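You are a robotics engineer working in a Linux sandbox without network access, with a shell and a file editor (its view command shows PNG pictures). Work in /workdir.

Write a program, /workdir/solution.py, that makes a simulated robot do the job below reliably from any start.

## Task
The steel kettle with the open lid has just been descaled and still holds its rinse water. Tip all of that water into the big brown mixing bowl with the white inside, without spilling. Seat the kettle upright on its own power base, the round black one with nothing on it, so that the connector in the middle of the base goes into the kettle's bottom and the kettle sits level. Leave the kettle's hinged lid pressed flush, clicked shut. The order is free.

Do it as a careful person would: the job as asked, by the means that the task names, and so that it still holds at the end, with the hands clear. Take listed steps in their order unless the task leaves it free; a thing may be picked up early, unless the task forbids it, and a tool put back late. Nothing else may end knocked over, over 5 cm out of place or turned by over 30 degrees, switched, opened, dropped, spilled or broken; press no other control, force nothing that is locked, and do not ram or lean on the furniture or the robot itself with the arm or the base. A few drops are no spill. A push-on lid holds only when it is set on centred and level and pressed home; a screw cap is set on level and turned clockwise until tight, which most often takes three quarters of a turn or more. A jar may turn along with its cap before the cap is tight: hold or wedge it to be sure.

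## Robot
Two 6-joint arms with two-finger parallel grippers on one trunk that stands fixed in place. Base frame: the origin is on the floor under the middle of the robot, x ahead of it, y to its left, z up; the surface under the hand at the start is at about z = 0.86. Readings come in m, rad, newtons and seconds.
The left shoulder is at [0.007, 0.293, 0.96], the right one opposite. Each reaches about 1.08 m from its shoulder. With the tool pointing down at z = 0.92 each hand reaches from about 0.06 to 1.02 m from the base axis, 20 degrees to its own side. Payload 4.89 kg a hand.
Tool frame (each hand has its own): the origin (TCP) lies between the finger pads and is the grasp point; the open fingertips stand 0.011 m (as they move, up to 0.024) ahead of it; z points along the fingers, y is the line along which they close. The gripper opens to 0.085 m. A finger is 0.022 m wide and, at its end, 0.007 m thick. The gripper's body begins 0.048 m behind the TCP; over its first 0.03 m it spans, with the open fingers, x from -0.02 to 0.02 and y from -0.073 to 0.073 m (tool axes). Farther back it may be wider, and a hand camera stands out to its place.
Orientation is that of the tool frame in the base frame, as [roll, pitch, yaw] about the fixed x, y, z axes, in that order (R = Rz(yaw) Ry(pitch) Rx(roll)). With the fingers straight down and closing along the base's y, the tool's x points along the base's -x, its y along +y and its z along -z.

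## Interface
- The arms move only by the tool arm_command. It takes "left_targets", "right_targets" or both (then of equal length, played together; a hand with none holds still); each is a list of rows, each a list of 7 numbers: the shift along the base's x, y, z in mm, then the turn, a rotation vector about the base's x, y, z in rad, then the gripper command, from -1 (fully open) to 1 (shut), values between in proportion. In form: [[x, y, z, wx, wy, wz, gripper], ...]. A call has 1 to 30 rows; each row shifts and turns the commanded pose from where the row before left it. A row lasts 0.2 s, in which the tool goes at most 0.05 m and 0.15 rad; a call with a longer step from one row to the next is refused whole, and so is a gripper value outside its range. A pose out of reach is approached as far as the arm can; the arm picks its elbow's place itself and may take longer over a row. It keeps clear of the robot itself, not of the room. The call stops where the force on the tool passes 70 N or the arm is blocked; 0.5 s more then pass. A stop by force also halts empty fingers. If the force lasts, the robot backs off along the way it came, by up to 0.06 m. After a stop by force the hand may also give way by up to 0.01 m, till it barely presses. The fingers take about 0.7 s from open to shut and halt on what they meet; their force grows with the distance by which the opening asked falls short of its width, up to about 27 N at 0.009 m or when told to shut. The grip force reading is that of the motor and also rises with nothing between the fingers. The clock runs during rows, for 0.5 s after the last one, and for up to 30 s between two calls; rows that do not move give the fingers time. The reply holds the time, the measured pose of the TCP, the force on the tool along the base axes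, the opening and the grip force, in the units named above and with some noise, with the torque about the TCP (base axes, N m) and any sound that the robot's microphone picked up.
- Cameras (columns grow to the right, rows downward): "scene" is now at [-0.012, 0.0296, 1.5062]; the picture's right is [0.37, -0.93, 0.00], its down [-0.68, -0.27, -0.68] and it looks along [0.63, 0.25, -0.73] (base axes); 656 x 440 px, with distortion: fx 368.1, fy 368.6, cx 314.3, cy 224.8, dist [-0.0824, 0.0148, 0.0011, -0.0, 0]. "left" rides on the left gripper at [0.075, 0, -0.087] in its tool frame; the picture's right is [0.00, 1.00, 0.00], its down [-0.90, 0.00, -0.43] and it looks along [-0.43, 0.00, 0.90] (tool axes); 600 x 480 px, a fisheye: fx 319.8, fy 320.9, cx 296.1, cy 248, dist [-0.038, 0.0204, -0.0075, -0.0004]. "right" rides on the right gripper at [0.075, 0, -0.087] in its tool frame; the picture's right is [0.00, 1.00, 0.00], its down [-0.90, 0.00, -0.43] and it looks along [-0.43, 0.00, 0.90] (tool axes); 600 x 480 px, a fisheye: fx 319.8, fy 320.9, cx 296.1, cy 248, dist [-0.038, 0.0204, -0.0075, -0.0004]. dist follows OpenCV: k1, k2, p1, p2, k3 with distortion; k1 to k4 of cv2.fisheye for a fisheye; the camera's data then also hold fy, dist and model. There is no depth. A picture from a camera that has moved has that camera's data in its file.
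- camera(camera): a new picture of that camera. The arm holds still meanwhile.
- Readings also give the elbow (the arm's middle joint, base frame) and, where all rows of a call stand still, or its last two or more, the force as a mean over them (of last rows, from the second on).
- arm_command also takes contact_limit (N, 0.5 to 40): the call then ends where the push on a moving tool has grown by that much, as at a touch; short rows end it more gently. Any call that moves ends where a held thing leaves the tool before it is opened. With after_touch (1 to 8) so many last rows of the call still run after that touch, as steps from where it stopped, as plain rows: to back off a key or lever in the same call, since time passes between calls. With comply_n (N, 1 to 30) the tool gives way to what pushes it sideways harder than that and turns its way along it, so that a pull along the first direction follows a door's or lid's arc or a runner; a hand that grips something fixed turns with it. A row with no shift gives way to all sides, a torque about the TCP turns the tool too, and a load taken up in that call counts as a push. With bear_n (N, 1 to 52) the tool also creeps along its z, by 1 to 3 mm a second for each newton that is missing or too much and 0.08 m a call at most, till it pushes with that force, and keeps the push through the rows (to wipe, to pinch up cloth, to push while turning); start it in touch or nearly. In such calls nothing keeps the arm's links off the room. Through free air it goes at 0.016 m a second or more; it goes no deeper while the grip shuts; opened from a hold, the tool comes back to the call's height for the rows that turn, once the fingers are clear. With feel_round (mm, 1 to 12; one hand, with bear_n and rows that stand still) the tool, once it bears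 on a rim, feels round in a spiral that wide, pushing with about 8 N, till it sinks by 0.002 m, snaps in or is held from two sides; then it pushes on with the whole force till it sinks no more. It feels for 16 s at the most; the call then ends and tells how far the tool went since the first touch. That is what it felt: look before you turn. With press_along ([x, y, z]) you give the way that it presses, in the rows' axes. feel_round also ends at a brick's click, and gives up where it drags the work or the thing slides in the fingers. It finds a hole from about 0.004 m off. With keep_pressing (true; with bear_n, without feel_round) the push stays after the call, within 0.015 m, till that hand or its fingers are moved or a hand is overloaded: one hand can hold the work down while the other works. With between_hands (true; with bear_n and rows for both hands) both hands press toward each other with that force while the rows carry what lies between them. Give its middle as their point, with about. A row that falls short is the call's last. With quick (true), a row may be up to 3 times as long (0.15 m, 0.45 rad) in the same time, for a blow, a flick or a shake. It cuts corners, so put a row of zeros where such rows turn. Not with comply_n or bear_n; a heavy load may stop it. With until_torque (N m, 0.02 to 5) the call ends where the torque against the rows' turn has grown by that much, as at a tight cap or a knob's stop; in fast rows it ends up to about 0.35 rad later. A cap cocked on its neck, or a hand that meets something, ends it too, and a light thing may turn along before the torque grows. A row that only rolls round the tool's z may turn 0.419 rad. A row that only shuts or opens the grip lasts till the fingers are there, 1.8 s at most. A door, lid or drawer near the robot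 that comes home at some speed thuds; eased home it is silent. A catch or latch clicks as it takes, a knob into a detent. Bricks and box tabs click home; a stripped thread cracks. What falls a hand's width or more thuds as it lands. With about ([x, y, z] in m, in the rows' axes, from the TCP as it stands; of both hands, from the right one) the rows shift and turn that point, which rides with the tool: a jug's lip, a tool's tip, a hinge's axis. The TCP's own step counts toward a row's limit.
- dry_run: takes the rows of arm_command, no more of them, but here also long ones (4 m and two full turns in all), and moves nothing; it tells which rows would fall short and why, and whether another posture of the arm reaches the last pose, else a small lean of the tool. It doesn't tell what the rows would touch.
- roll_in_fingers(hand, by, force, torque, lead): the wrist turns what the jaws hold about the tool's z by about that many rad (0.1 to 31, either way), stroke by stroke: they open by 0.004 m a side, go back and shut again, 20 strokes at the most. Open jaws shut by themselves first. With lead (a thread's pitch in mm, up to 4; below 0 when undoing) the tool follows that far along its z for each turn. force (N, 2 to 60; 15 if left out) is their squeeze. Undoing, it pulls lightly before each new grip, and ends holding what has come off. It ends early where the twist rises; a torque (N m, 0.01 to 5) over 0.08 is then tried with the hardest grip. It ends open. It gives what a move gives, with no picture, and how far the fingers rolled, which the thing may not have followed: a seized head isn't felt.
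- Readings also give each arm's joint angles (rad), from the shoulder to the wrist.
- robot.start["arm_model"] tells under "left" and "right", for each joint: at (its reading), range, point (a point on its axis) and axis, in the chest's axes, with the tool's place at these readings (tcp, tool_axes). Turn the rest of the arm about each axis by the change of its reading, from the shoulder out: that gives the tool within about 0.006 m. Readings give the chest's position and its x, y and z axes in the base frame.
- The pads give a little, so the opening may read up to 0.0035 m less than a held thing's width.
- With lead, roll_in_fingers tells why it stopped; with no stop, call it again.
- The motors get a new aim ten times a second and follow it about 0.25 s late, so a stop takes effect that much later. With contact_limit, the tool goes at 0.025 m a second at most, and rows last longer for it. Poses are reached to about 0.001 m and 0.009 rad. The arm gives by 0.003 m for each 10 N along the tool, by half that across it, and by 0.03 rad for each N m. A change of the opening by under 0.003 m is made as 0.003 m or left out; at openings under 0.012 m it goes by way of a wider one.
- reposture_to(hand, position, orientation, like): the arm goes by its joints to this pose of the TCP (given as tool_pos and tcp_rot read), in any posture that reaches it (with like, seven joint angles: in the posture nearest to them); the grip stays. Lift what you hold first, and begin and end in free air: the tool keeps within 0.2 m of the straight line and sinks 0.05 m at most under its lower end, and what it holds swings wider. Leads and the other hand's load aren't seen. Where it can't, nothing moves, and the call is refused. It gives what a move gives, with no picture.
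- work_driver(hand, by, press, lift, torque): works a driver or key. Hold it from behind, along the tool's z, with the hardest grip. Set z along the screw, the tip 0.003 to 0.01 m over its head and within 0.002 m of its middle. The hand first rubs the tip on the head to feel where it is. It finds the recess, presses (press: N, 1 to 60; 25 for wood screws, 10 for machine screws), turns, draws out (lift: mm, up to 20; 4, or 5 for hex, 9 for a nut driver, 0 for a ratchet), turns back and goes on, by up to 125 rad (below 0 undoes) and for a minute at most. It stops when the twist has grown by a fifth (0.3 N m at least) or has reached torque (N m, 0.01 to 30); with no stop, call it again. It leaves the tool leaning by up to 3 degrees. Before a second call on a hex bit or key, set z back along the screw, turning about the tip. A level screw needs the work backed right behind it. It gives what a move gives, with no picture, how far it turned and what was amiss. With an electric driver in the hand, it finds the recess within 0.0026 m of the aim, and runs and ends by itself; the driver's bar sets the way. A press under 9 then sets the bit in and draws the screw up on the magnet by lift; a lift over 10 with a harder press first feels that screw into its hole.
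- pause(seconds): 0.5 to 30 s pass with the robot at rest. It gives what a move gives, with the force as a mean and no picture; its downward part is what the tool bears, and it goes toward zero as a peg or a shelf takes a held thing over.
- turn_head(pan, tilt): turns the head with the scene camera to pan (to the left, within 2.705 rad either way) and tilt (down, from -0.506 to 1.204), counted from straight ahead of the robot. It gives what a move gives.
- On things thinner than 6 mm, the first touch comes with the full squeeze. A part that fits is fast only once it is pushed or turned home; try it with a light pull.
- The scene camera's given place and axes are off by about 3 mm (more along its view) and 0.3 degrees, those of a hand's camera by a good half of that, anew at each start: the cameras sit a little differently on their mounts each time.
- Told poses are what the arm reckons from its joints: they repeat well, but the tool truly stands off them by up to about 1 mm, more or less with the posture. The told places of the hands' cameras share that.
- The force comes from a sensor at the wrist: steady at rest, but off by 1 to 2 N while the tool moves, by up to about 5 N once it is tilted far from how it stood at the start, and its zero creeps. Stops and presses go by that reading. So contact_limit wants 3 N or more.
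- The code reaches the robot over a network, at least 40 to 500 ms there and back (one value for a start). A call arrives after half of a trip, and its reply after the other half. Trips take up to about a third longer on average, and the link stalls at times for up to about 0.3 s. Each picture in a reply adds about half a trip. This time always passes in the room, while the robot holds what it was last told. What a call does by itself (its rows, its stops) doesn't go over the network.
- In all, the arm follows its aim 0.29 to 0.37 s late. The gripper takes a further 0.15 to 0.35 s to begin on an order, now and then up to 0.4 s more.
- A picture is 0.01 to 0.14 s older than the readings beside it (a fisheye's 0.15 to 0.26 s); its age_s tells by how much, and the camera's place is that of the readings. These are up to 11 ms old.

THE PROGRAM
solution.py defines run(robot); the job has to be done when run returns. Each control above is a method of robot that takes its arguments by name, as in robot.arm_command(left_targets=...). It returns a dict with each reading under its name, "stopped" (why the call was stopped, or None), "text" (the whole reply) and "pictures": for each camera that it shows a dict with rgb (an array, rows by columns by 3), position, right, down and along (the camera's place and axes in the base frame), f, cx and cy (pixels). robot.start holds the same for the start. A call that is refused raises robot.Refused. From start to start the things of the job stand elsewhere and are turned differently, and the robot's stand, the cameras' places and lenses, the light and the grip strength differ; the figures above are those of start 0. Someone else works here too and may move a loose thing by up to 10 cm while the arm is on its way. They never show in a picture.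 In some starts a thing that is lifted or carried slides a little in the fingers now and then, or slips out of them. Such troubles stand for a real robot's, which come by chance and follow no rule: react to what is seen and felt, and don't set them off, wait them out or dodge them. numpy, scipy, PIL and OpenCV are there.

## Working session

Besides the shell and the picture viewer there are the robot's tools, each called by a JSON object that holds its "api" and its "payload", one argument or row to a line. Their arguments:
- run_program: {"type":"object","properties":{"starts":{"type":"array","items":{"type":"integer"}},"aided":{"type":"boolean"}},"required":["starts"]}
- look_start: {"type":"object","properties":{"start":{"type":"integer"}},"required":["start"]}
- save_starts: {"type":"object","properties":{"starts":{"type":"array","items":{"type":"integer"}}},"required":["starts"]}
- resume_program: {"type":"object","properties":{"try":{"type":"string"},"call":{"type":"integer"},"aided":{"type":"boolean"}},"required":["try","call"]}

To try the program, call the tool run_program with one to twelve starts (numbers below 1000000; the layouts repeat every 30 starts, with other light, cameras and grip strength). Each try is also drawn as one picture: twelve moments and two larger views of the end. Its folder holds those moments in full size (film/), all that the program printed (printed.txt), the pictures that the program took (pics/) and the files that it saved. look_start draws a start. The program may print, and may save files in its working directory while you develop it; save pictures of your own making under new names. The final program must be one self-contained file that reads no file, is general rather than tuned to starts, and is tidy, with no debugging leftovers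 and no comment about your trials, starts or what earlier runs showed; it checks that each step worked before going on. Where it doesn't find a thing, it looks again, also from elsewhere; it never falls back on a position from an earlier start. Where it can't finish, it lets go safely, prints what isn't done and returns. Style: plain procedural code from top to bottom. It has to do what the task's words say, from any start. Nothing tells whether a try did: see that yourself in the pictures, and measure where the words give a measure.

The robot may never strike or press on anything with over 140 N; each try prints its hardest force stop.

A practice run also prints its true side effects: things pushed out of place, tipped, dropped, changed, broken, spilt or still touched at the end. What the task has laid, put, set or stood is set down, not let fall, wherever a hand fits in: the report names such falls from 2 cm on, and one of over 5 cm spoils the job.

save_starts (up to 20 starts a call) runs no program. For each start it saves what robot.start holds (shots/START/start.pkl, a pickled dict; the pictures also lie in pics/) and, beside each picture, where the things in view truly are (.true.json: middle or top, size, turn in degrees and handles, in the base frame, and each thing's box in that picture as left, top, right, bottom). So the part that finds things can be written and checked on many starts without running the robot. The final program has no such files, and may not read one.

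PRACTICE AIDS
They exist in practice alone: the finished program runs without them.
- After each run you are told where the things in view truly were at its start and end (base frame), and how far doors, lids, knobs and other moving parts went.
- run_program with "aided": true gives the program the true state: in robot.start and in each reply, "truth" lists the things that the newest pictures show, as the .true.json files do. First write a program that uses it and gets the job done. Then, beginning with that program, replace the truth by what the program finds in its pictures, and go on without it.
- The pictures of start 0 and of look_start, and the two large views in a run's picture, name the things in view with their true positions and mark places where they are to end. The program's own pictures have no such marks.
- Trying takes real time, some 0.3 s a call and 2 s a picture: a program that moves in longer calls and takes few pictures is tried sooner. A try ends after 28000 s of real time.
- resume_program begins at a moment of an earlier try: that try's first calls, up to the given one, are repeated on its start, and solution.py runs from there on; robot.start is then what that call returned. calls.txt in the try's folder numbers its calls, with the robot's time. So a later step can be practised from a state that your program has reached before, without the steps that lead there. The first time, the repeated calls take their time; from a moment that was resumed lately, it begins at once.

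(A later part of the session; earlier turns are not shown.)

```bash
cd /workdir/dev && ls -la . ../runs && cat p0_head.py p1_vision.py
```

```text
.:
total 100
drwxr-xr-x 2 agent agent  4096 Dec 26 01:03 .
drwxr-xr-x 7 agent agent  4096 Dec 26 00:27 ..
-rw-r--r-- 1 agent agent  2237 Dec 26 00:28 cam.py
-rw-r--r-- 1 agent agent  1246 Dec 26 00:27 e1.py
-rw-r--r-- 1 agent agent   666 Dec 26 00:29 e2.py
-rw-r--r-- 1 agent agent   691 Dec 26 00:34 e3.py
-rw-r--r-- 1 agent agent  1893 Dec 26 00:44 e4.py
-rw-r--r-- 1 agent agent  1270 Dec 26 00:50 e5.py
-rw-r--r-- 1 agent agent  1780 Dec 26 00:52 e6.py
-rw-r--r-- 1 agent agent  2402 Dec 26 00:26 kin.py
-rw-r--r-- 1 agent agent  4194 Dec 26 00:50 lib.py
-rwxr-xr-x 1 agent agent    75 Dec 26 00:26 mk.sh
-rw-r--r-- 1 agent agent   546 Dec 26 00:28 mont.py
-rw-r--r-- 1 agent agent  3204 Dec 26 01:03 p0_head.py
-rw-r--r-- 1 agent agent 13443 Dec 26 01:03 p1_vision.py
-rw-r--r-- 1 agent agent  2665 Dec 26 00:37 plan.py
-rw-r--r-- 1 agent agent   868 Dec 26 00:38 plan2.py
-rw-r--r-- 1 agent agent  1448 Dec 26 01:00 sil.py
-rw-r--r-- 1 agent agent   930 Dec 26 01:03 t1.py
-rw-r--r-- 1 agent agent  1742 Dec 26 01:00 unw.py
-rw-r--r-- 1 agent agent  1360 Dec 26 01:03 vis.py

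../runs:
total 40
drwxr-xr-x 10 agent agent 4096 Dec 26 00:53 .
drwxr-xr-x  7 agent agent 4096 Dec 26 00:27 ..
drwxr-xr-x  4 agent agent 4096 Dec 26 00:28 002_start0
drwxr-xr-x  4 agent agent 4096 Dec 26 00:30 003_start0
drwxr-xr-x  4 agent agent 4096 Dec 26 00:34 004_start0
drwxr-xr-x  4 agent agent 4096 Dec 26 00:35 005_start0
drwxr-xr-x  4 agent agent 4096 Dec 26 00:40 006_start0
drwxr-xr-x  4 agent agent 4096 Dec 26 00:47 007_start0
drwxr-xr-x  4 agent agent 4096 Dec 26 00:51 008_start0
drwxr-xr-x  4 agent agent 4096 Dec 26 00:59 009_start0
"""Shut the kettle's lid, empty the kettle into the mixing bowl and seat it on its base.

The right hand eases the lid shut by its knob. The left hand, which reaches the bowl, pours and
sets the kettle down again. The right hand, which reaches the base, seats it. The kettle is held
with one finger through the handle's loop, so the pads bear its moment with their faces.

A pose is a 4 x 4 matrix. The kettle's own frame has its origin in the middle of its bottom,
x toward the spout and z up. Lengths are in m; angles are in degrees unless they are joint angles.
"""
import cv2
import numpy as np
from scipy.ndimage import map_coordinates, maximum_filter
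from scipy.spatial.transform import Rotation

COUNTER_Z = 0.86
SEARCH_X, SEARCH_Y, SEARCH_CELL = (0.30, 0.96), (-0.60, 0.85), 0.004

BODY_Z = np.array([0.0, 0.019, 0.06, 0.10, 0.14, 0.16, 0.18, 0.20, 0.22])
BODY_R = np.array([0.076, 0.080, 0.0765, 0.0735, 0.070, 0.0675, 0.065, 0.0615, 0.0585])
HANDLE_R = np.array([0.089, 0.100, 0.110, 0.120, 0.1275, 0.129, 0.1275, 0.1255, 0.1235, 0.121, 0.117, 0.109, 0.097, 0.083, 0.070])
HANDLE_Z = np.array([0.052, 0.066, 0.080, 0.094, 0.108, 0.120, 0.134, 0.148, 0.162, 0.176, 0.189, 0.200, 0.206, 0.207, 0.207])
HANDLE_TUBE = 0.0115
PANEL_HALF, PANEL_Z = 40.5, (0.040, 0.190)
FOOT_BAND = 0.019
SWITCH_BEARING, SWITCH_R, SWITCH_HALF, SWITCH_Z = 120.0, (0.100, 0.127), 0.012, 0.025
HINGE = np.array([-0.063, 0.0, 0.219])
LID_R, LID_CUT, LID_OPEN = 0.060, 0.047, 82.0
KNOB = np.array([0.0765, 0.0, 0.0215])
LIP = np.array([0.077, 0.0, 0.22])
BOWL_R, BOWL_H = 0.13, 0.101
BOWL_WHITE_R = 0.127
BASE_R, BASE_H, BASE_FLOOR = 0.0915, 0.023, 0.017


# ---------------------------------------------------------------- geometry

def unit(v):
    v = np.asarray(v, float)
    return v / (np.linalg.norm(v, axis=-1, keepdims=True) + 1e-12)


def shift(x=0.0, y=0.0, z=0.0):
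    pose = np.eye(4)
    pose[:3, 3] = x, y, z
    return pose


def turn(x=0.0, y=0.0, z=0.0):
    pose = np.eye(4)
    pose[:3, :3] = Rotation.from_rotvec([x, y, z], degrees=True).as_matrix()
    return pose


def aim(position, ahead, camera_side):
    """Tool pose with the fingers along ahead and the hand camera toward camera_side."""
    z = unit(ahead)
    y = unit(np.cross(z, camera_side))
    pose = shift(*position)
    pose[:3, :3] = np.column_stack([np.cross(y, z), y, z])
    return pose


def apply(pose, points):
    return np.asarray(points) @ pose[:3, :3].T + pose[:3, 3]


def rotation_between(a, b):
    return Rotation.from_matrix(b[:3, :3] @ a[:3, :3].T).as_rotvec()


def gap(a, b):
    """Distance and angle between two poses."""
    return np.linalg.norm(a[:3, 3] - b[:3, 3]), np.degrees(np.linalg.norm(rotation_between(a, b)))


def yaw_of(pose):
    return np.degrees(np.arctan2(pose[1, 0], pose[0, 0]))


def tilt_of(pose):
    return np.degrees(np.arccos(np.clip(pose[2, 2], -1, 1)))


def upright(pose, z):
    return shift(pose[0, 3], pose[1, 3], z) @ turn(z=yaw_of(pose))


def ring(radius, z, bearings):
    radius, z, a = np.broadcast_arrays(radius, z, np.radians(bearings))
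    return np.stack([radius * np.cos(a), radius * np.sin(a), z], -1)


def lid_frame(angle):
    return shift(*HINGE) @ turn(y=-angle)


# ---------------------------------------------------------------- pictures

def project(picture, points):
    """Pixels of points given in the base frame, and which of them the picture shows."""
    d = points - picture["position"]
    x, y, z = d @ picture["right"], d @ picture["down"], d @ picture["along"]
    k = picture["dist"]
    r = np.hypot(x, y) + 1e-12
    off_axis = np.arctan2(r, z)
    if picture["model"] == "fisheye":
        t = np.minimum(off_axis, 1.2)
        scale = t * (1 + k[0] * t ** 2 + k[1] * t ** 4 + k[2] * t ** 6 + k[3] * t ** 8) / r
        u, v = x * scale, y * scale
        # The hand's own fingers hide what lies beyond the tool's mid-plane behind their tips.
        ahead, across = 0.902 * z - 0.431 * y, 0.431 * z + 0.902 * y
        hidden = (ahead * 0.075 < across * 0.122) & (np.abs(x) * 0.055 < across * 0.085)
        shown = (off_axis < 1.0) & ~hidden
    else:
        x, y = x / np.maximum(z, 1e-3), y / np.maximum(z, 1e-3)
        r2 = np.minimum(x * x + y * y, 2.0)
        scale = 1 + k[0] * r2 + k[1] * r2 ** 2 + k[4] * r2 ** 3
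        u = x * scale + 2 * k[2] * x * y + k[3] * (r2 + 2 * x * x)
        v = y * scale + k[2] * (r2 + 2 * y * y) + 2 * k[3] * x * y
        shown = off_axis < 0.95
    pixels = np.stack([picture["f"] * u + picture["cx"], picture["fy"] * v + picture["cy"]], -1)
    rows, columns = picture["rgb"].shape[:2]
    return pixels, shown & ((pixels > 3) & (pixels < [columns - 4, rows - 4])).all(-1)


def prepare(picture):
    """Add the maps that searching and fitting use, scaled by the counter's own colour."""
    rgb = cv2.GaussianBlur(np.asarray(picture["rgb"], np.float32), (0, 0), 0.8)
    red, green, blue = rgb.transpose(2, 0, 1)
    light = (red + green + blue) / 3
    warmth = (red - blue) / (3 * light + 30)
    counter = (warmth > 0.11) & (red > 1.12 * green) & (red > 90)
    usual_light, usual_warmth = 130.0, 0.25
    if counter.mean() > 0.02:
        usual_light, usual_warmth = np.median(light[counter]), np.median(warmth[counter])
    light, warmth = light / usual_light, warmth / usual_warmth
    dark = np.clip((0.62 - light) / 0.2, 0, 1)
    orange = np.clip((warmth - 0.45) / 0.25, 0, 1) * (1 - dark)
    white = np.clip((light - 0.75) / 0.25, 0, 1) * (1 - orange)
    return dict(picture, light=light, tint=-blue / (red + 20), dark=dark, orange=orange, white=white)


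def sample(image, pixels):
    return map_coordinates(image, [pixels[..., 1], pixels[..., 0]], order=1, mode="nearest")


def search(pictures, template, yaws=(0,), count=4):
    """Best upright poses on the counter for a template of (map name, weight, points) groups."""
    margin = int(0.17 / SEARCH_CELL)
    xs, ys = (np.arange(lo - margin * SEARCH_CELL, hi + margin * SEARCH_CELL, SEARCH_CELL)
              for lo, hi in (SEARCH_X, SEARCH_Y))
    grid = np.stack(np.meshgrid(xs, ys, [COUNTER_Z], indexing="ij"), -1)[:, :, 0]
    nx, ny = len(xs) - 2 * margin, len(ys) - 2 * margin
    layers = {}
    for name, _, points in template:
        for z in points[:, 2]:
            if (name, z) not in layers:
                views = [project(picture, grid + [0, 0, z]) for picture in pictures]
                layers[name, z] = sum(sample(picture[name], pixels) * shown
                                      for picture, (pixels, shown) in zip(pictures, views))
    scores = np.zeros((len(yaws), nx, ny), np.float32)
    for score, yaw in zip(scores, yaws):
        for name, weight, points in template:
            cells = np.round(apply(turn(z=yaw), points)[:, :2] / SEARCH_CELL).astype(int) + margin
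            for (i, j), z in zip(cells, points[:, 2]):
                score += weight / len(points) * layers[name, z][i:i + nx, j:j + ny]
    peaks = np.argwhere(scores == maximum_filter(scores, (5, 15, 15), mode=("wrap", "nearest", "nearest")))
    peaks = peaks[np.argsort(-scores[tuple(peaks.T)])[:count]]
    return [shift(xs[i + margin], ys[j + margin], COUNTER_Z) @ turn(z=yaws[k]) for k, i, j in peaks]


def find_edges(picture, channel, edges, pose, reach):
    """Look across each model edge for the step up to its bright side, within reach pixels."""
    points, along, outward = edges(apply(np.linalg.inv(pose), picture["position"])).transpose(1, 0, 2)
    pixels, shown = project(picture, apply(pose, points))
    tangent = unit(project(picture, apply(pose, points + 0.001 * along))[0] - pixels)
    normal = tangent[:, ::-1] * [1, -1]
    side = project(picture, apply(pose, points + 0.001 * outward))[0] - pixels
    normal *= np.sign((normal * side).sum(1, keepdims=True))
    points, pixels, tangent, normal = points[shown], pixels[shown], tangent[shown], normal[shown]
    steps = np.arange(-reach - 1.5, reach + 1.6, 0.5)
    line = pixels[:, None] + steps[:, None] * normal[:, None]
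    profile = sum(sample(picture[channel], line + s * tangent[:, None]) for s in (-1, 0, 1)) / 3
    slope, steps = profile[:, 4:] - profile[:, :-4], steps[2:-2]
    inner = slope[:, 1:-1]
    crest = (inner >= slope[:, :-2]) & (inner >= slope[:, 2:])
    merit = crest * np.sqrt(np.maximum(inner, 0)) * np.exp(-(steps[1:-1] / reach) ** 2)
    best, each = merit.argmax(1) + 1, np.arange(len(points))
    before, at, after = (slope[each, best + s] for s in (-1, 0, 1))
    offset = steps[best] + np.clip(0.25 * (after - before) / np.maximum(2 * at - before - after, 1e-6), -0.5, 0.5)
    strength = np.clip((at - 0.02) / 0.06, 0, 1) * (merit.max(1) > 0)
    return points, normal, pixels + offset[:, None] * normal, offset, strength


def fit(pictures, channel, edges, pose, freedom, reaches=(10, 7, 5, 3, 3)):
    """Pull a model's edges onto those in the pictures.

    freedom is the leeway along and about the model's own axes; zero holds that one fixed.
    Returns the pose and the share of the edges in view that were found where the pose puts them.
    """
    freedom = np.asarray(freedom, float)
    free, guess = np.flatnonzero(freedom), pose
    values = np.zeros(6)

    def pose_at(v):
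        return guess @ shift(*(v * freedom)[:3]) @ turn(*(v * freedom)[3:])

    def misses(v):
        return np.concatenate([((project(picture, apply(pose_at(v), points))[0] - seen) * normal).sum(1)
                               for picture, (points, normal, seen, _, _) in zip(pictures, found)])

    for reach in reaches:
        found = [find_edges(picture, channel, edges, pose_at(values), reach) for picture in pictures]
        strength = np.concatenate([f[4] for f in found])
        if len(strength) < 15:
            return guess, 0.0
        for _ in range(3):
            miss = misses(values)
            slopes = np.array([(misses(values + 1e-3 * np.eye(6)[i]) - miss) / 1e-3 for i in free])
            weighted = slopes * strength / (1 + (miss / (0.3 * reach)) ** 2) ** 2
            values[free] -= np.linalg.solve(weighted @ slopes.T + np.eye(len(free)), weighted @ miss + values[free])
    return pose_at(values), float(np.mean(strength * (np.abs(misses(values)) < 1.5)))


# ---------------------------------------------------------------- models

def edge_rows(points, along, outward):
    return np.stack(np.broadcast_arrays(points, along, outward), 1)


def circle_edges(radius, z, bearings, outward=None):
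    radial = ring(1.0, 0.0, bearings)
    return edge_rows(ring(radius, z, bearings), ring(1.0, 0.0, bearings + 90), radial if outward is None else outward)


def body_radius(z):
    return np.interp(z, BODY_Z, BODY_R)


def hidden_by_kettle(eye, points, lid):
    """Which points the kettle's body, handle or lid hides from an eye, all in the kettle's frame."""
    rays = unit(eye - points)
    way = points[:, None] + np.linspace(0.006, 0.26, 64)[:, None] * rays[:, None]
    z = way[..., 2]
    inside = (z > 0) & (z < BODY_Z[-1] - 0.003) & (np.hypot(way[..., 0], way[..., 1]) < body_radius(z) - 0.001)
    tube = ring(HANDLE_R, HANDLE_Z, 180.0)
    inside |= (np.linalg.norm(way[:, :, None] - tube, axis=-1) < HANDLE_TUBE - 0.002).any(-1)
    on_lid = apply(np.linalg.inv(lid_frame(lid)), way) + [HINGE[0], 0, 0]
    inside |= (np.abs(on_lid[..., 2] - 0.002) < 0.003) & (np.hypot(on_lid[..., 0], on_lid[..., 1]) < LID_R - 0.006)
    return inside.any(1)


def kettle_edges(eye, lid):
    """Outlines of the kettle's dark parts as an eye sees them: (point, tangent, bright side)."""
    up = np.array([0.0, 0.0, 1.0])
    dense = np.arange(0, len(HANDLE_R) - 0.9, 0.5)
    tube = ring(*(np.interp(dense, np.arange(len(v)), v) for v in (HANDLE_R, HANDLE_Z)), 180.0)
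    along = unit(np.gradient(tube, axis=0))
    side = unit(np.cross(along, tube - eye))
    parts = [edge_rows(tube + s * HANDLE_TUBE * side, along, s * side) for s in (1, -1)]

    heights = np.linspace(PANEL_Z[0] + 0.004, PANEL_Z[1] - 0.004, 20)
    across = 180 + np.linspace(-PANEL_HALF + 3, PANEL_HALF - 3, 16)
    wall = [circle_edges(body_radius(z), z, across, s * up) for z, s in zip(PANEL_Z, (-1, 1))]
    wall.append(circle_edges(body_radius(FOOT_BAND), FOOT_BAND, np.arange(0, 360, 6), up))
    wall.append(circle_edges(BODY_R[0], 0.0, np.arange(0, 360, 6), -up))
    flare = np.interp(heights, (BODY_Z[1:] + BODY_Z[:-1]) / 2, np.diff(BODY_R) / np.diff(BODY_Z))
    grazing = np.degrees(np.arccos(np.clip(
        (body_radius(heights) + flare * (eye[2] - heights)) / np.hypot(eye[0], eye[1]), -1, 1)))
    for s in (1, -1):
        bearing = 180 + s * PANEL_HALF
        wall.append(edge_rows(ring(body_radius(heights), heights, bearing), ring(flare, 1.0, bearing),
                              ring(1.0, 0.0, bearing + s * 90)))
        bearing = np.degrees(np.arctan2(eye[1], eye[0])) + s * grazing
        parts.append(edge_rows(ring(body_radius(heights), heights, bearing), ring(flare, 1.0, bearing),
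                               ring(1.0, 0.0, bearing)))
    wall = np.concatenate(wall)
    parts.append(wall[(unit(wall[:, 0] * [1, 1, 0]) * unit(eye - wall[:, 0])).sum(1) > 0.1])

    paddle = [edge_rows([[r, s * SWITCH_HALF, SWITCH_Z] for r in np.linspace(*SWITCH_R, 6)[1:-1]], [1, 0, 0], [0, s, 0])
              for s in (1, -1)]
    paddle.append(edge_rows([[SWITCH_R[1], y, SWITCH_Z] for y in (-0.007, 0, 0.007)], [0, 1, 0], [1, 0, 0]))
    parts.append(np.concatenate(paddle) @ turn(z=SWITCH_BEARING)[:3, :3].T)

    cover = circle_edges(LID_R, 0.001, np.arange(45, 316, 9))
    if lid:
        cut = edge_rows([[LID_CUT, y, 0.001] for y in np.linspace(-0.03, 0.03, 7)], [0, 1, 0], [1, 0, 0])
        cover = np.concatenate([cover, cut])
        if eye[2] > BODY_Z[-1] + 0.05:
            parts.append(circle_edges(BODY_R[-1] - 0.002, BODY_Z[-1], np.arange(45, 316, 9)))
    cover[:, 0, 0] -= HINGE[0]
    cover = cover @ lid_frame(lid)[:3, :3].T
    cover[:, 0] += HINGE
    rows = np.concatenate(parts + [cover])
    return rows[~hidden_by_kettle(eye, rows[:, 0], lid)]


def kettle_template():
    around = np.arange(0, 360, 30)
    tube = ring(HANDLE_R[::2], HANDLE_Z[::2], 180.0)
    beside = np.concatenate([tube + [-0.012, s * 0.028, 0] for s in (1, -1)])
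    switch = ring(np.mean(SWITCH_R), SWITCH_Z, np.array([SWITCH_BEARING]))
    return [("dark", 2.0, np.concatenate([ring(r, BODY_Z[-1], around) for r in (0.025, 0.047)])),
            ("dark", -1.5, ring(0.08, BODY_Z[-1], np.arange(-120, 121, 20))),
            ("dark", 1.5, tube),
            ("dark", -1.0, beside),
            ("dark", 0.4, switch),
            ("orange", 1.0, ring(0.11, 0.0, around))]


def bowl_edges(eye):
    return circle_edges(BOWL_WHITE_R, BOWL_H, np.arange(0, 360, 5))


def bowl_template():
    around = np.arange(0, 360, 15)
    return [("white", 1.0, ring(BOWL_R - 0.018, BOWL_H, around)),
            ("white", 0.3, ring(BOWL_R / 2, BOWL_H, around)),
            ("orange", 1.0, ring(BOWL_R + 0.012, BOWL_H, around))]


def base_edges(eye):
    """The base's outline: the top of its rim on the far side, its foot on the near side."""
    bearings = np.arange(0, 360, 4)
    facing = (ring(1.0, 0.0, bearings) * unit((eye - ring(BASE_R, 0.0, bearings)) * [1, 1, 0])).sum(1)
    return circle_edges(BASE_R, np.where(facing < 0, BASE_H, 0.0), bearings)


def base_template():
    around = np.arange(0, 360, 15)
    return [("dark", 1.0, np.concatenate([ring(r, BASE_H, around) for r in (0.03, 0.06, 0.082)])),
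            ("orange", 0.5, ring(BASE_R + 0.015, BASE_H, around)),
            ("orange", 0.5, ring(BASE_R + 0.015, 0.0, around))]


SLIDING = (0.03, 0.03, 0, 0, 0, 0)
STANDING = (0.03, 0.03, 0, 0, 0, 15)
LOOSE = (0.01, 0.01, 0.01, 6, 6, 6)


def fit_kettle(pictures, pose, lid, freedom=STANDING, **options):
    return fit(pictures, "light", lambda eye: kettle_edges(eye, lid), pose, freedom, **options)


def detect_kettle(pictures):
    """Pose, lid angle and quality of the best match for the kettle standing on the counter."""
    matches = [(*fit_kettle(pictures, guess, lid, reaches=(6, 4, 3, 3)), lid)
               for guess in search(pictures, kettle_template(), np.arange(0, 360, 10), 3) for lid in (LID_OPEN, 0.0)]
    pose, quality, lid = max(matches, key=lambda match: match[1])
    return pose, lid, quality


def detect_bowl(pictures):
    return max((fit(pictures, "tint", bowl_edges, guess, SLIDING, (6, 4, 3, 3))
                for guess in search(pictures, bowl_template())), key=lambda match: match[1])


def detect_base(pictures):
    return max((fit(pictures, "light", base_edges, guess, SLIDING, (6, 4, 3, 3))
                for guess in search(pictures, base_template())), key=lambda match: match[1])
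```

```bash
cd /workdir/dev && cat lib.py e4.py e5.py e6.py vis.py t1.py
```

```text
import numpy as np, cv2, pickle, time
from scipy.spatial.transform import Rotation as Rot

def rv(v): return Rot.from_rotvec(v).as_matrix()
def logr(R): return Rot.from_matrix(R).as_rotvec()
def unit(v): v=np.asarray(v,float); return v/np.linalg.norm(v)
def frame(z,x):
    z=unit(z); x=unit(np.asarray(x,float)-np.dot(x,z)*z); return np.column_stack([x,np.cross(z,x),z])
S={}
def init(robot):
    S['robot']=robot; S['r']=robot.start; S['grip']={'left':-1.0,'right':-1.0}; S['log']=[]; S['n']=0
def pose(h,r=None):
    r=r or S['r']
    return np.array(r[h+'_tool_pos'],float),Rot.from_euler('xyz',r[h+'_tcp_rot']).as_matrix()
def show(h,tag=''):
    r=S['r']
    ex=[l for l in r['text'].split('\n') if not l.startswith(('time','left_','right_','chest','head')) and 'joints allow' not in l and not l.startswith('stopped in')]
    if tag=='' and not r['stopped'] and not ex: return
    print(f"{tag:6s} t={r['time']:.1f}",h[0],'p',r[h+'_tool_pos'],'F',r[h+'_contact_force'],'T',r[h+'_torque'],'o',r[h+'_opening'],r[h+'_finger_force'],'STOP '+str(r['stopped'])[:60] if r['stopped'] else '')
    if ex: print('     extra:',ex)
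def rows_for(p0,R0,p1,R1,g,step=0.04,turn=0.12,nmin=1):
    d=p1-p0; w=logr(R1@R0.T)
    n=max(nmin,int(np.ceil(max(np.linalg.norm(d)/step,np.linalg.norm(w)/turn))))
    return [[*map(float,d/n*1000),*map(float,w/n),float(g)] for _ in range(n)]
def send(h,rows,**kw):
    for i in range(0,len(rows),30):
        S['r']=S['robot'].arm_command(**{h+'_targets':rows[i:i+30]},**kw)
        if S['r']['stopped']: break
    return S['r']
def move(h,p=None,R=None,g=None,step=0.04,turn=0.12,tag='',**kw):
    p0,R0=pose(h)
    if g is not None: S['grip'][h]=g
    p=p0 if p is None else np.asarray(p,float); R=R0 if R is None else R
    send(h,rows_for(p0,R0,p,R,S['grip'][h],step,turn),**kw); show(h,tag)
    return S['r']
def grip(h,g,n=6):
    S['grip'][h]=g
    send(h,[[0,0,0,0,0,0,g]]*n); show(h,'grip')
def snap(cam,tag=''):
    r=S['robot'].camera(camera=cam); p=r['pictures'][cam]
    S['n']+=1
    pickle.dump(dict(pic=p,r={k:v for k,v in r.items() if k!='pictures'},last={k:v for k,v in S['r'].items() if k!='pictures'}),open(f"snap{S['n']:02d}_{cam}_{tag}.pkl",'wb'))
    return p
def truth(cam='scene',tag=''):
    r=S['robot'].camera(camera=cam); T={t['name']:t for t in r.get('truth',[])}
    k=T.get('electric kettle'); l=T.get('kettle lid')
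    if k: print('     TRUE',tag,k['centre'],'yaw',k['yaw'],'tilt',k['tilt'],'foot',k['foot_top_z'][0],'hdl',k['handles'][0],'lid',l and l['now'],'pivot',l and l['pivot'])
    return T
def gval(w): return float(np.clip(1-2*w/0.085,-1,1))
def rest(h,s=0.6,tag='rest'):
    S['r']=S['robot'].pause(seconds=s); show(h,tag); return S['r']
def Rz(a): return rv([0,0,np.radians(a)])
def Ry(a): return rv([0,np.radians(a),0])
def grasp(pitch,lean=7.5,zg=0.14):
    a=np.radians(pitch)
    return np.array([-0.126+(zg-0.14)*0.13,0,zg]),Ry(lean)@frame([0,-np.cos(a),-np.sin(a)],[0,1,0])
LIP=np.array([0.077,0,0.22])
def path(h,poses,step=0.03,turn=0.08,tag='',**kw):
    p0,R0=pose(h); rows=[]
    for p,R in poses:
        rows+=rows_for(p0,R0,np.asarray(p),R,S['grip'][h],step,turn); p0,R0=np.asarray(p),R
    send(h,rows,**kw); show(h,tag); return S['r']
def kpose(T):
    k=T['electric kettle']; l=T['kettle lid']; c=np.array(k['centre']); hd=np.array(k['handles'][0]); pv=np.array(l['pivot'])
    A=np.array([[-0.0325,0,0.11],[-0.126,0,0.14],[-0.063,0,0.219]]); B=np.array([c,hd,pv])
    if 'kettle switch' in T: A=np.vstack([A,[-0.037,0.064,0.022]]); B=np.vstack([B,T['kettle switch']['pivot']])
    R=Rot.align_vectors(B-B.mean(0),A-A.mean(0))[0].as_matrix()
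    return B.mean(0)-R@A.mean(0),R
def inhand(h,tag,gp,gR):
    r=S['robot'].camera(camera='scene'); T={t['name']:t for t in r['truth']}
    if 'electric kettle' not in T or 'kettle lid' not in T: print('   not seen'); return
    o,K=kpose(T); r=S['r']; p,R=pose(h,r); Kn=R@gR.T
    print('   inhand',tag,'grip at',(K.T@(p-o)*1000).round(1),'rot',np.degrees(logr(Kn.T@K)).round(1),'K',o.round(3),'tilt',T['electric kettle']['tilt'],'lid',T['kettle lid']['now'],'F',r[h+'_contact_force'],'T',r[h+'_torque'],'o',r[h+'_opening'],r[h+'_finger_force'])
    return T
def run(robot):
    np.set_printoptions(suppress=True,linewidth=200)
    init(robot)
    T={t['name']:t for t in robot.start['truth']}
    o,K=kpose(T); B=np.array(T['mixing bowl']['centre'])
    S['r']=robot.turn_head(pan=0.2,tilt=0.8)
    move('right',[0.36,-0.5,1.3])
    h='left'; gp,gR=grasp(45,7.5,0.14)
    p,R=o+K@gp,K@gR; z=R[:,2]
    p0,R0=pose(h)
    S['grip'][h]=gval(0.042)
    path(h,[([o[0]-0.17,o[1]+0.05,1.27],R0),([o[0]-0.15,p[1],1.22],R),(p-[0.13,0,-0.05],R)],0.04,0.12); snap(h,'pre')
    move(h,p-[0.05,0,0],R); snap(h,'pre2')
    move(h,p,R,step=0.01,tag='in',contact_limit=8); rest(h); snap(h,'in')
    grip(h,1.0); inhand(h,'shut',gp,gR); snap(h,'shut')
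    move(h,p+[0,0,0.03],R,step=0.005); inhand(h,'lift',gp,gR); snap(h,'up'); print(logr(pose(h)[1]@R.T),pose(h)[0]-p)
    for i in range(3): send(h,[[0,0,0,0,0,0,1]]*2); print(logr(pose(h)[1]@R.T),pose(h)[0]-p)
    psi=np.degrees(np.arctan2(B[1]-0.42,B[0]-0.06))+50
    tool=lambda o,K:(o+K@gp,K@gR)
    Kp=Rz(psi); d=Kp[:,0]
    stage=np.array([o[0],B[1]-0.28,0.89])
    path(h,[tool(stage,Rz((90+psi)/2))]); inhand(h,'stage',gp,gR)
    L=np.array([B[0],B[1],0])-0.035*d
    def at(t):
        Q=Kp@Ry(t); l=L.copy(); l[2]=0.961+0.035+ (0.12/np.tan(np.radians(t)) if t<90 else 0)
        return tool(l-Q@LIP,Q)
    path(h,[tool(stage+[0,0,0.11],Kp@Ry(15)),at(45),at(50),at(55),at(60)]); inhand(h,'60',gp,gR)
    for t in range(70,121,10):
        path(h,[at(t-5),at(t)],turn=0.02); rest(h,1.0,''); inhand(h,str(t),gp,gR)
    snap(h,'poured')
    path(h,[at(t) for t in (100,90,75,60,45)]+[tool(stage+[0,0,0.11],Kp@Ry(15)),tool(stage,Rz((90+psi)/2)),tool(o+[0,0,0.03],K)]); inhand(h,'back',gp,gR)
    move(h,p-[0,0,0.003],R,step=0.005,contact_limit=6,tag='down'); inhand(h,'down',gp,gR)
    grip(h,gval(0.042)); inhand(h,'open',gp,gR)
    move(h,p-[0.08,0,0],R,step=0.02); inhand(h,'away',gp,gR)
    print(truth())
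def run(robot):
    np.set_printoptions(suppress=True,linewidth=200)
    init(robot)
    T={t['name']:t for t in robot.start['truth']}
    o=np.array([0.49,-0.05,0.86]); K=Rz(90)
    S['r']=robot.turn_head(pan=-0.05,tilt=0.75)
    move('left',[0.33,0.35,1.3]); move('left',[0.40,0.2,1.2],frame([0.3,-0.7,-0.4],[-1,0,-1])); snap('left','open')
    h='right'
    hinge=np.array([-0.063,0,0.219])
    def at(ang,back=0.009):
        k=hinge+Ry(-ang)@np.array([0.0765,0,0.0215]); pitch=75-50*ang/82
        R=Ry(pitch)@frame([1,0,0],[0,0,1]); return o+K@(k-back*R[:,2]),K@R
    move(h,[0.40,-0.34,1.28]); snap('scene','open')
    p,R=at(82,0.12); move(h,p,R); snap(h,'lidpre')
    p,R=at(82,0.05); move(h,p,R,g=gval(0.05)); snap(h,'lidpre2')
    p,R=at(82); move(h,p,R,step=0.01,contact_limit=5,tag='in'); snap(h,'lidin')
    grip(h,1.0); truth()
    for a in (72,60,30,12,6,3,0):
        path(h,[at(a)],step=0.008,tag=str(a)); truth('left')
    grip(h,gval(0.05)); truth()
    move(h,pose(h)[0]+[0,0,0.04]); grip(h,1.0); truth(); snap('left','shut'); snap(h,'shut')
    p,R=at(0,0.0); move(h,p,R,step=0.004,contact_limit=12,tag='press'); rest(h); truth()
    move(h,pose(h)[0]+[0,-0.03,0.06],g=-1); truth(); move(h,[0.49,-0.25,1.22]); snap(h,'shut2'); snap('scene','shut')
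def run(robot):
    np.set_printoptions(suppress=True,linewidth=200)
    init(robot); S['r']=robot.pause(seconds=0.5)
    S['grip']['left']=-1
    p,R=pose('left'); path('left',[(p+[-0.05,0,0.12],R),([0.36,0.15,1.25],R),([0.52,0.08,1.05],frame([0.6,-0.8,-0.6],[0,0,-1]))],0.04,0.12)
    S['r']=robot.turn_head(pan=-0.25,tilt=0.7)
    T=truth(); o,K=kpose(T); Bc=np.array([0.76,-0.275,0.877])
    h='right'; gp,gR=grasp(45,7.5,0.143)
    tool=lambda o,K:(o+K@gp,K@gR)
    p,R=tool(o,K); S['grip'][h]=gval(0.042)
    path(h,[(p-[0.08,0.05,-0.15],R),(p-[0.08,0,-0.03],R)],0.04,0.12,'pre'); snap(h,'pre')
    move(h,p-[0.05,0,0],R); snap(h,'pre2')
    move(h,p,R,step=0.01); snap(h,'in'); rest(h)
    grip(h,1.0); inhand(h,'shut',gp,gR); snap(h,'shut')
    move(h,p+[0,0,0.04],R,step=0.008); inhand(h,'lift',gp,gR); snap(h,'up')
    K=Rz(100)
    path(h,[tool(np.array([0.55,-0.25,0.9]),K),tool(Bc+[-0.15,0,0.025],K)]); snap(h,'near')
    path(h,[tool(Bc+[0,0,0.02],K)]); T=inhand(h,'over',gp,gR); snap(h,'over'); snap('left','over'); snap('scene','over')
    for d in ([0,0],[0.003,0],[0.006,0],[0,0.004],[0,-0.007],[-0.01,0]):
        o1,K1=kpose(T); p,R=pose(h); Q=Rz(100)@K1.T
        p=Bc+[*d,0.012]+Q@(p-o1); R=Q@R
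        move(h,p,R,step=0.005); print('offset',d); inhand(h,'above',gp,gR); snap(h,'above')
        move(h,p-[0,0,0.02],R,step=0.002,contact_limit=6); rest(h,0.5,'touch'); T2=inhand(h,'touch',gp,gR)
        move(h,pose(h)[0]-[0,0,0.004],R,step=0.002,contact_limit=6); rest(h,0.5,'touch2'); T2=inhand(h,'touch',gp,gR); print('      base',T2['kettle base'].get('centre'),'foot',T2['electric kettle']['foot_top_z']);snap(h,'touch'); snap('left','touch')
        move(h,p+[0,0,0.005],R,step=0.005); T=robot.camera(camera='scene')['truth']; T={t['name']:t for t in T}
exec(open('/workdir/dev/p0_head.py').read()); exec(open('/workdir/dev/p1_vision.py').read())
import pickle, json, glob, time
from PIL import Image
np.set_printoptions(suppress=True,linewidth=200,precision=1)
def loadp(f):
    if f.endswith('.pkl'): return prepare(pickle.load(open(f,'rb'))['pic'])
    c={k:(np.array(v) if isinstance(v,list) else v) for k,v in json.load(open(f[:-4]+'.json')).items()}; c['rgb']=np.asarray(Image.open(f).convert('RGB')); return prepare(c)
def draw(pic,items,sc=1,gam=0.7):
    im=cv2.resize((255*(pic['rgb']/255)**gam).astype('uint8'),None,fx=sc,fy=sc,interpolation=cv2.INTER_CUBIC)
    for ch,edges,pose in items:
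        pts,n,seen,off,st=find_edges(pic,ch,edges,pose,3)
        for p,o,s in zip(project(pic,apply(pose,pts))[0],off,st):
            col=(0,255,0) if s>0.5 and abs(o)<1.5 else (255,255,0) if s>0.5 else (255,0,0)
            cv2.circle(im,tuple(np.round((p+0.5)*sc*16-8).astype(int)),16,col,-1,cv2.LINE_AA,4)
    return im
def tile(f,ims,cols):
    h=max(i.shape[0] for i in ims); w=max(i.shape[1] for i in ims)
    ims=[np.pad(i,((0,h-i.shape[0]),(0,w-i.shape[1]),(0,0))) for i in ims]; ims+=[ims[0]*0]*(-len(ims)%cols)
    Image.fromarray(np.vstack([np.hstack(ims[i:i+cols]) for i in range(0,len(ims),cols)])).save(f)
def diff(a,b):
    return np.r_[(b[:3,3]-a[:3,3])*1000,np.degrees(rotation_between(a,b))]
from vis import *
for s in range(20):
    d=pickle.load(open(f'/workdir/shots/{s}/start.pkl','rb'))
    T={}
    for c in ('scene','left','right'):
        for t in json.load(open(f'/workdir/shots/{s}/pics/000_{c}.true.json'))['things']: T[t['name']]=t
    K=shift(T['electric kettle']['centre'][0],T['electric kettle']['handles'][0][1]+0.126,0.86)@turn(z=90); B=shift(*T['mixing bowl']['centre'][:2],0.86); A=shift(*T['kettle base']['top'][:2],0.86)
    P={c:prepare(p) for c,p in d['pictures'].items()}
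    t=time.time(); k,lid,q=detect_kettle([P['scene']]); t=time.time()-t
    b,qb=detect_bowl([P['scene']]); a,qa=detect_base([P['scene']])
    k2,lid2,q2=detect_kettle([P['right'],P['left']]); a2,qa2=detect_base([P['right']])
    print(s,'K',diff(K,k)[[0,1,5]],lid,f'{q:.2f} {t:.1f}s','hands',diff(K,k2)[[0,1,5]],lid2,f'{q2:.2f}','bowl',diff(B,b)[:2],f'{qb:.2f}','base',diff(A,a)[:2],f'{qa:.2f}',diff(A,a2)[:2],f'{qa2:.2f}')
```

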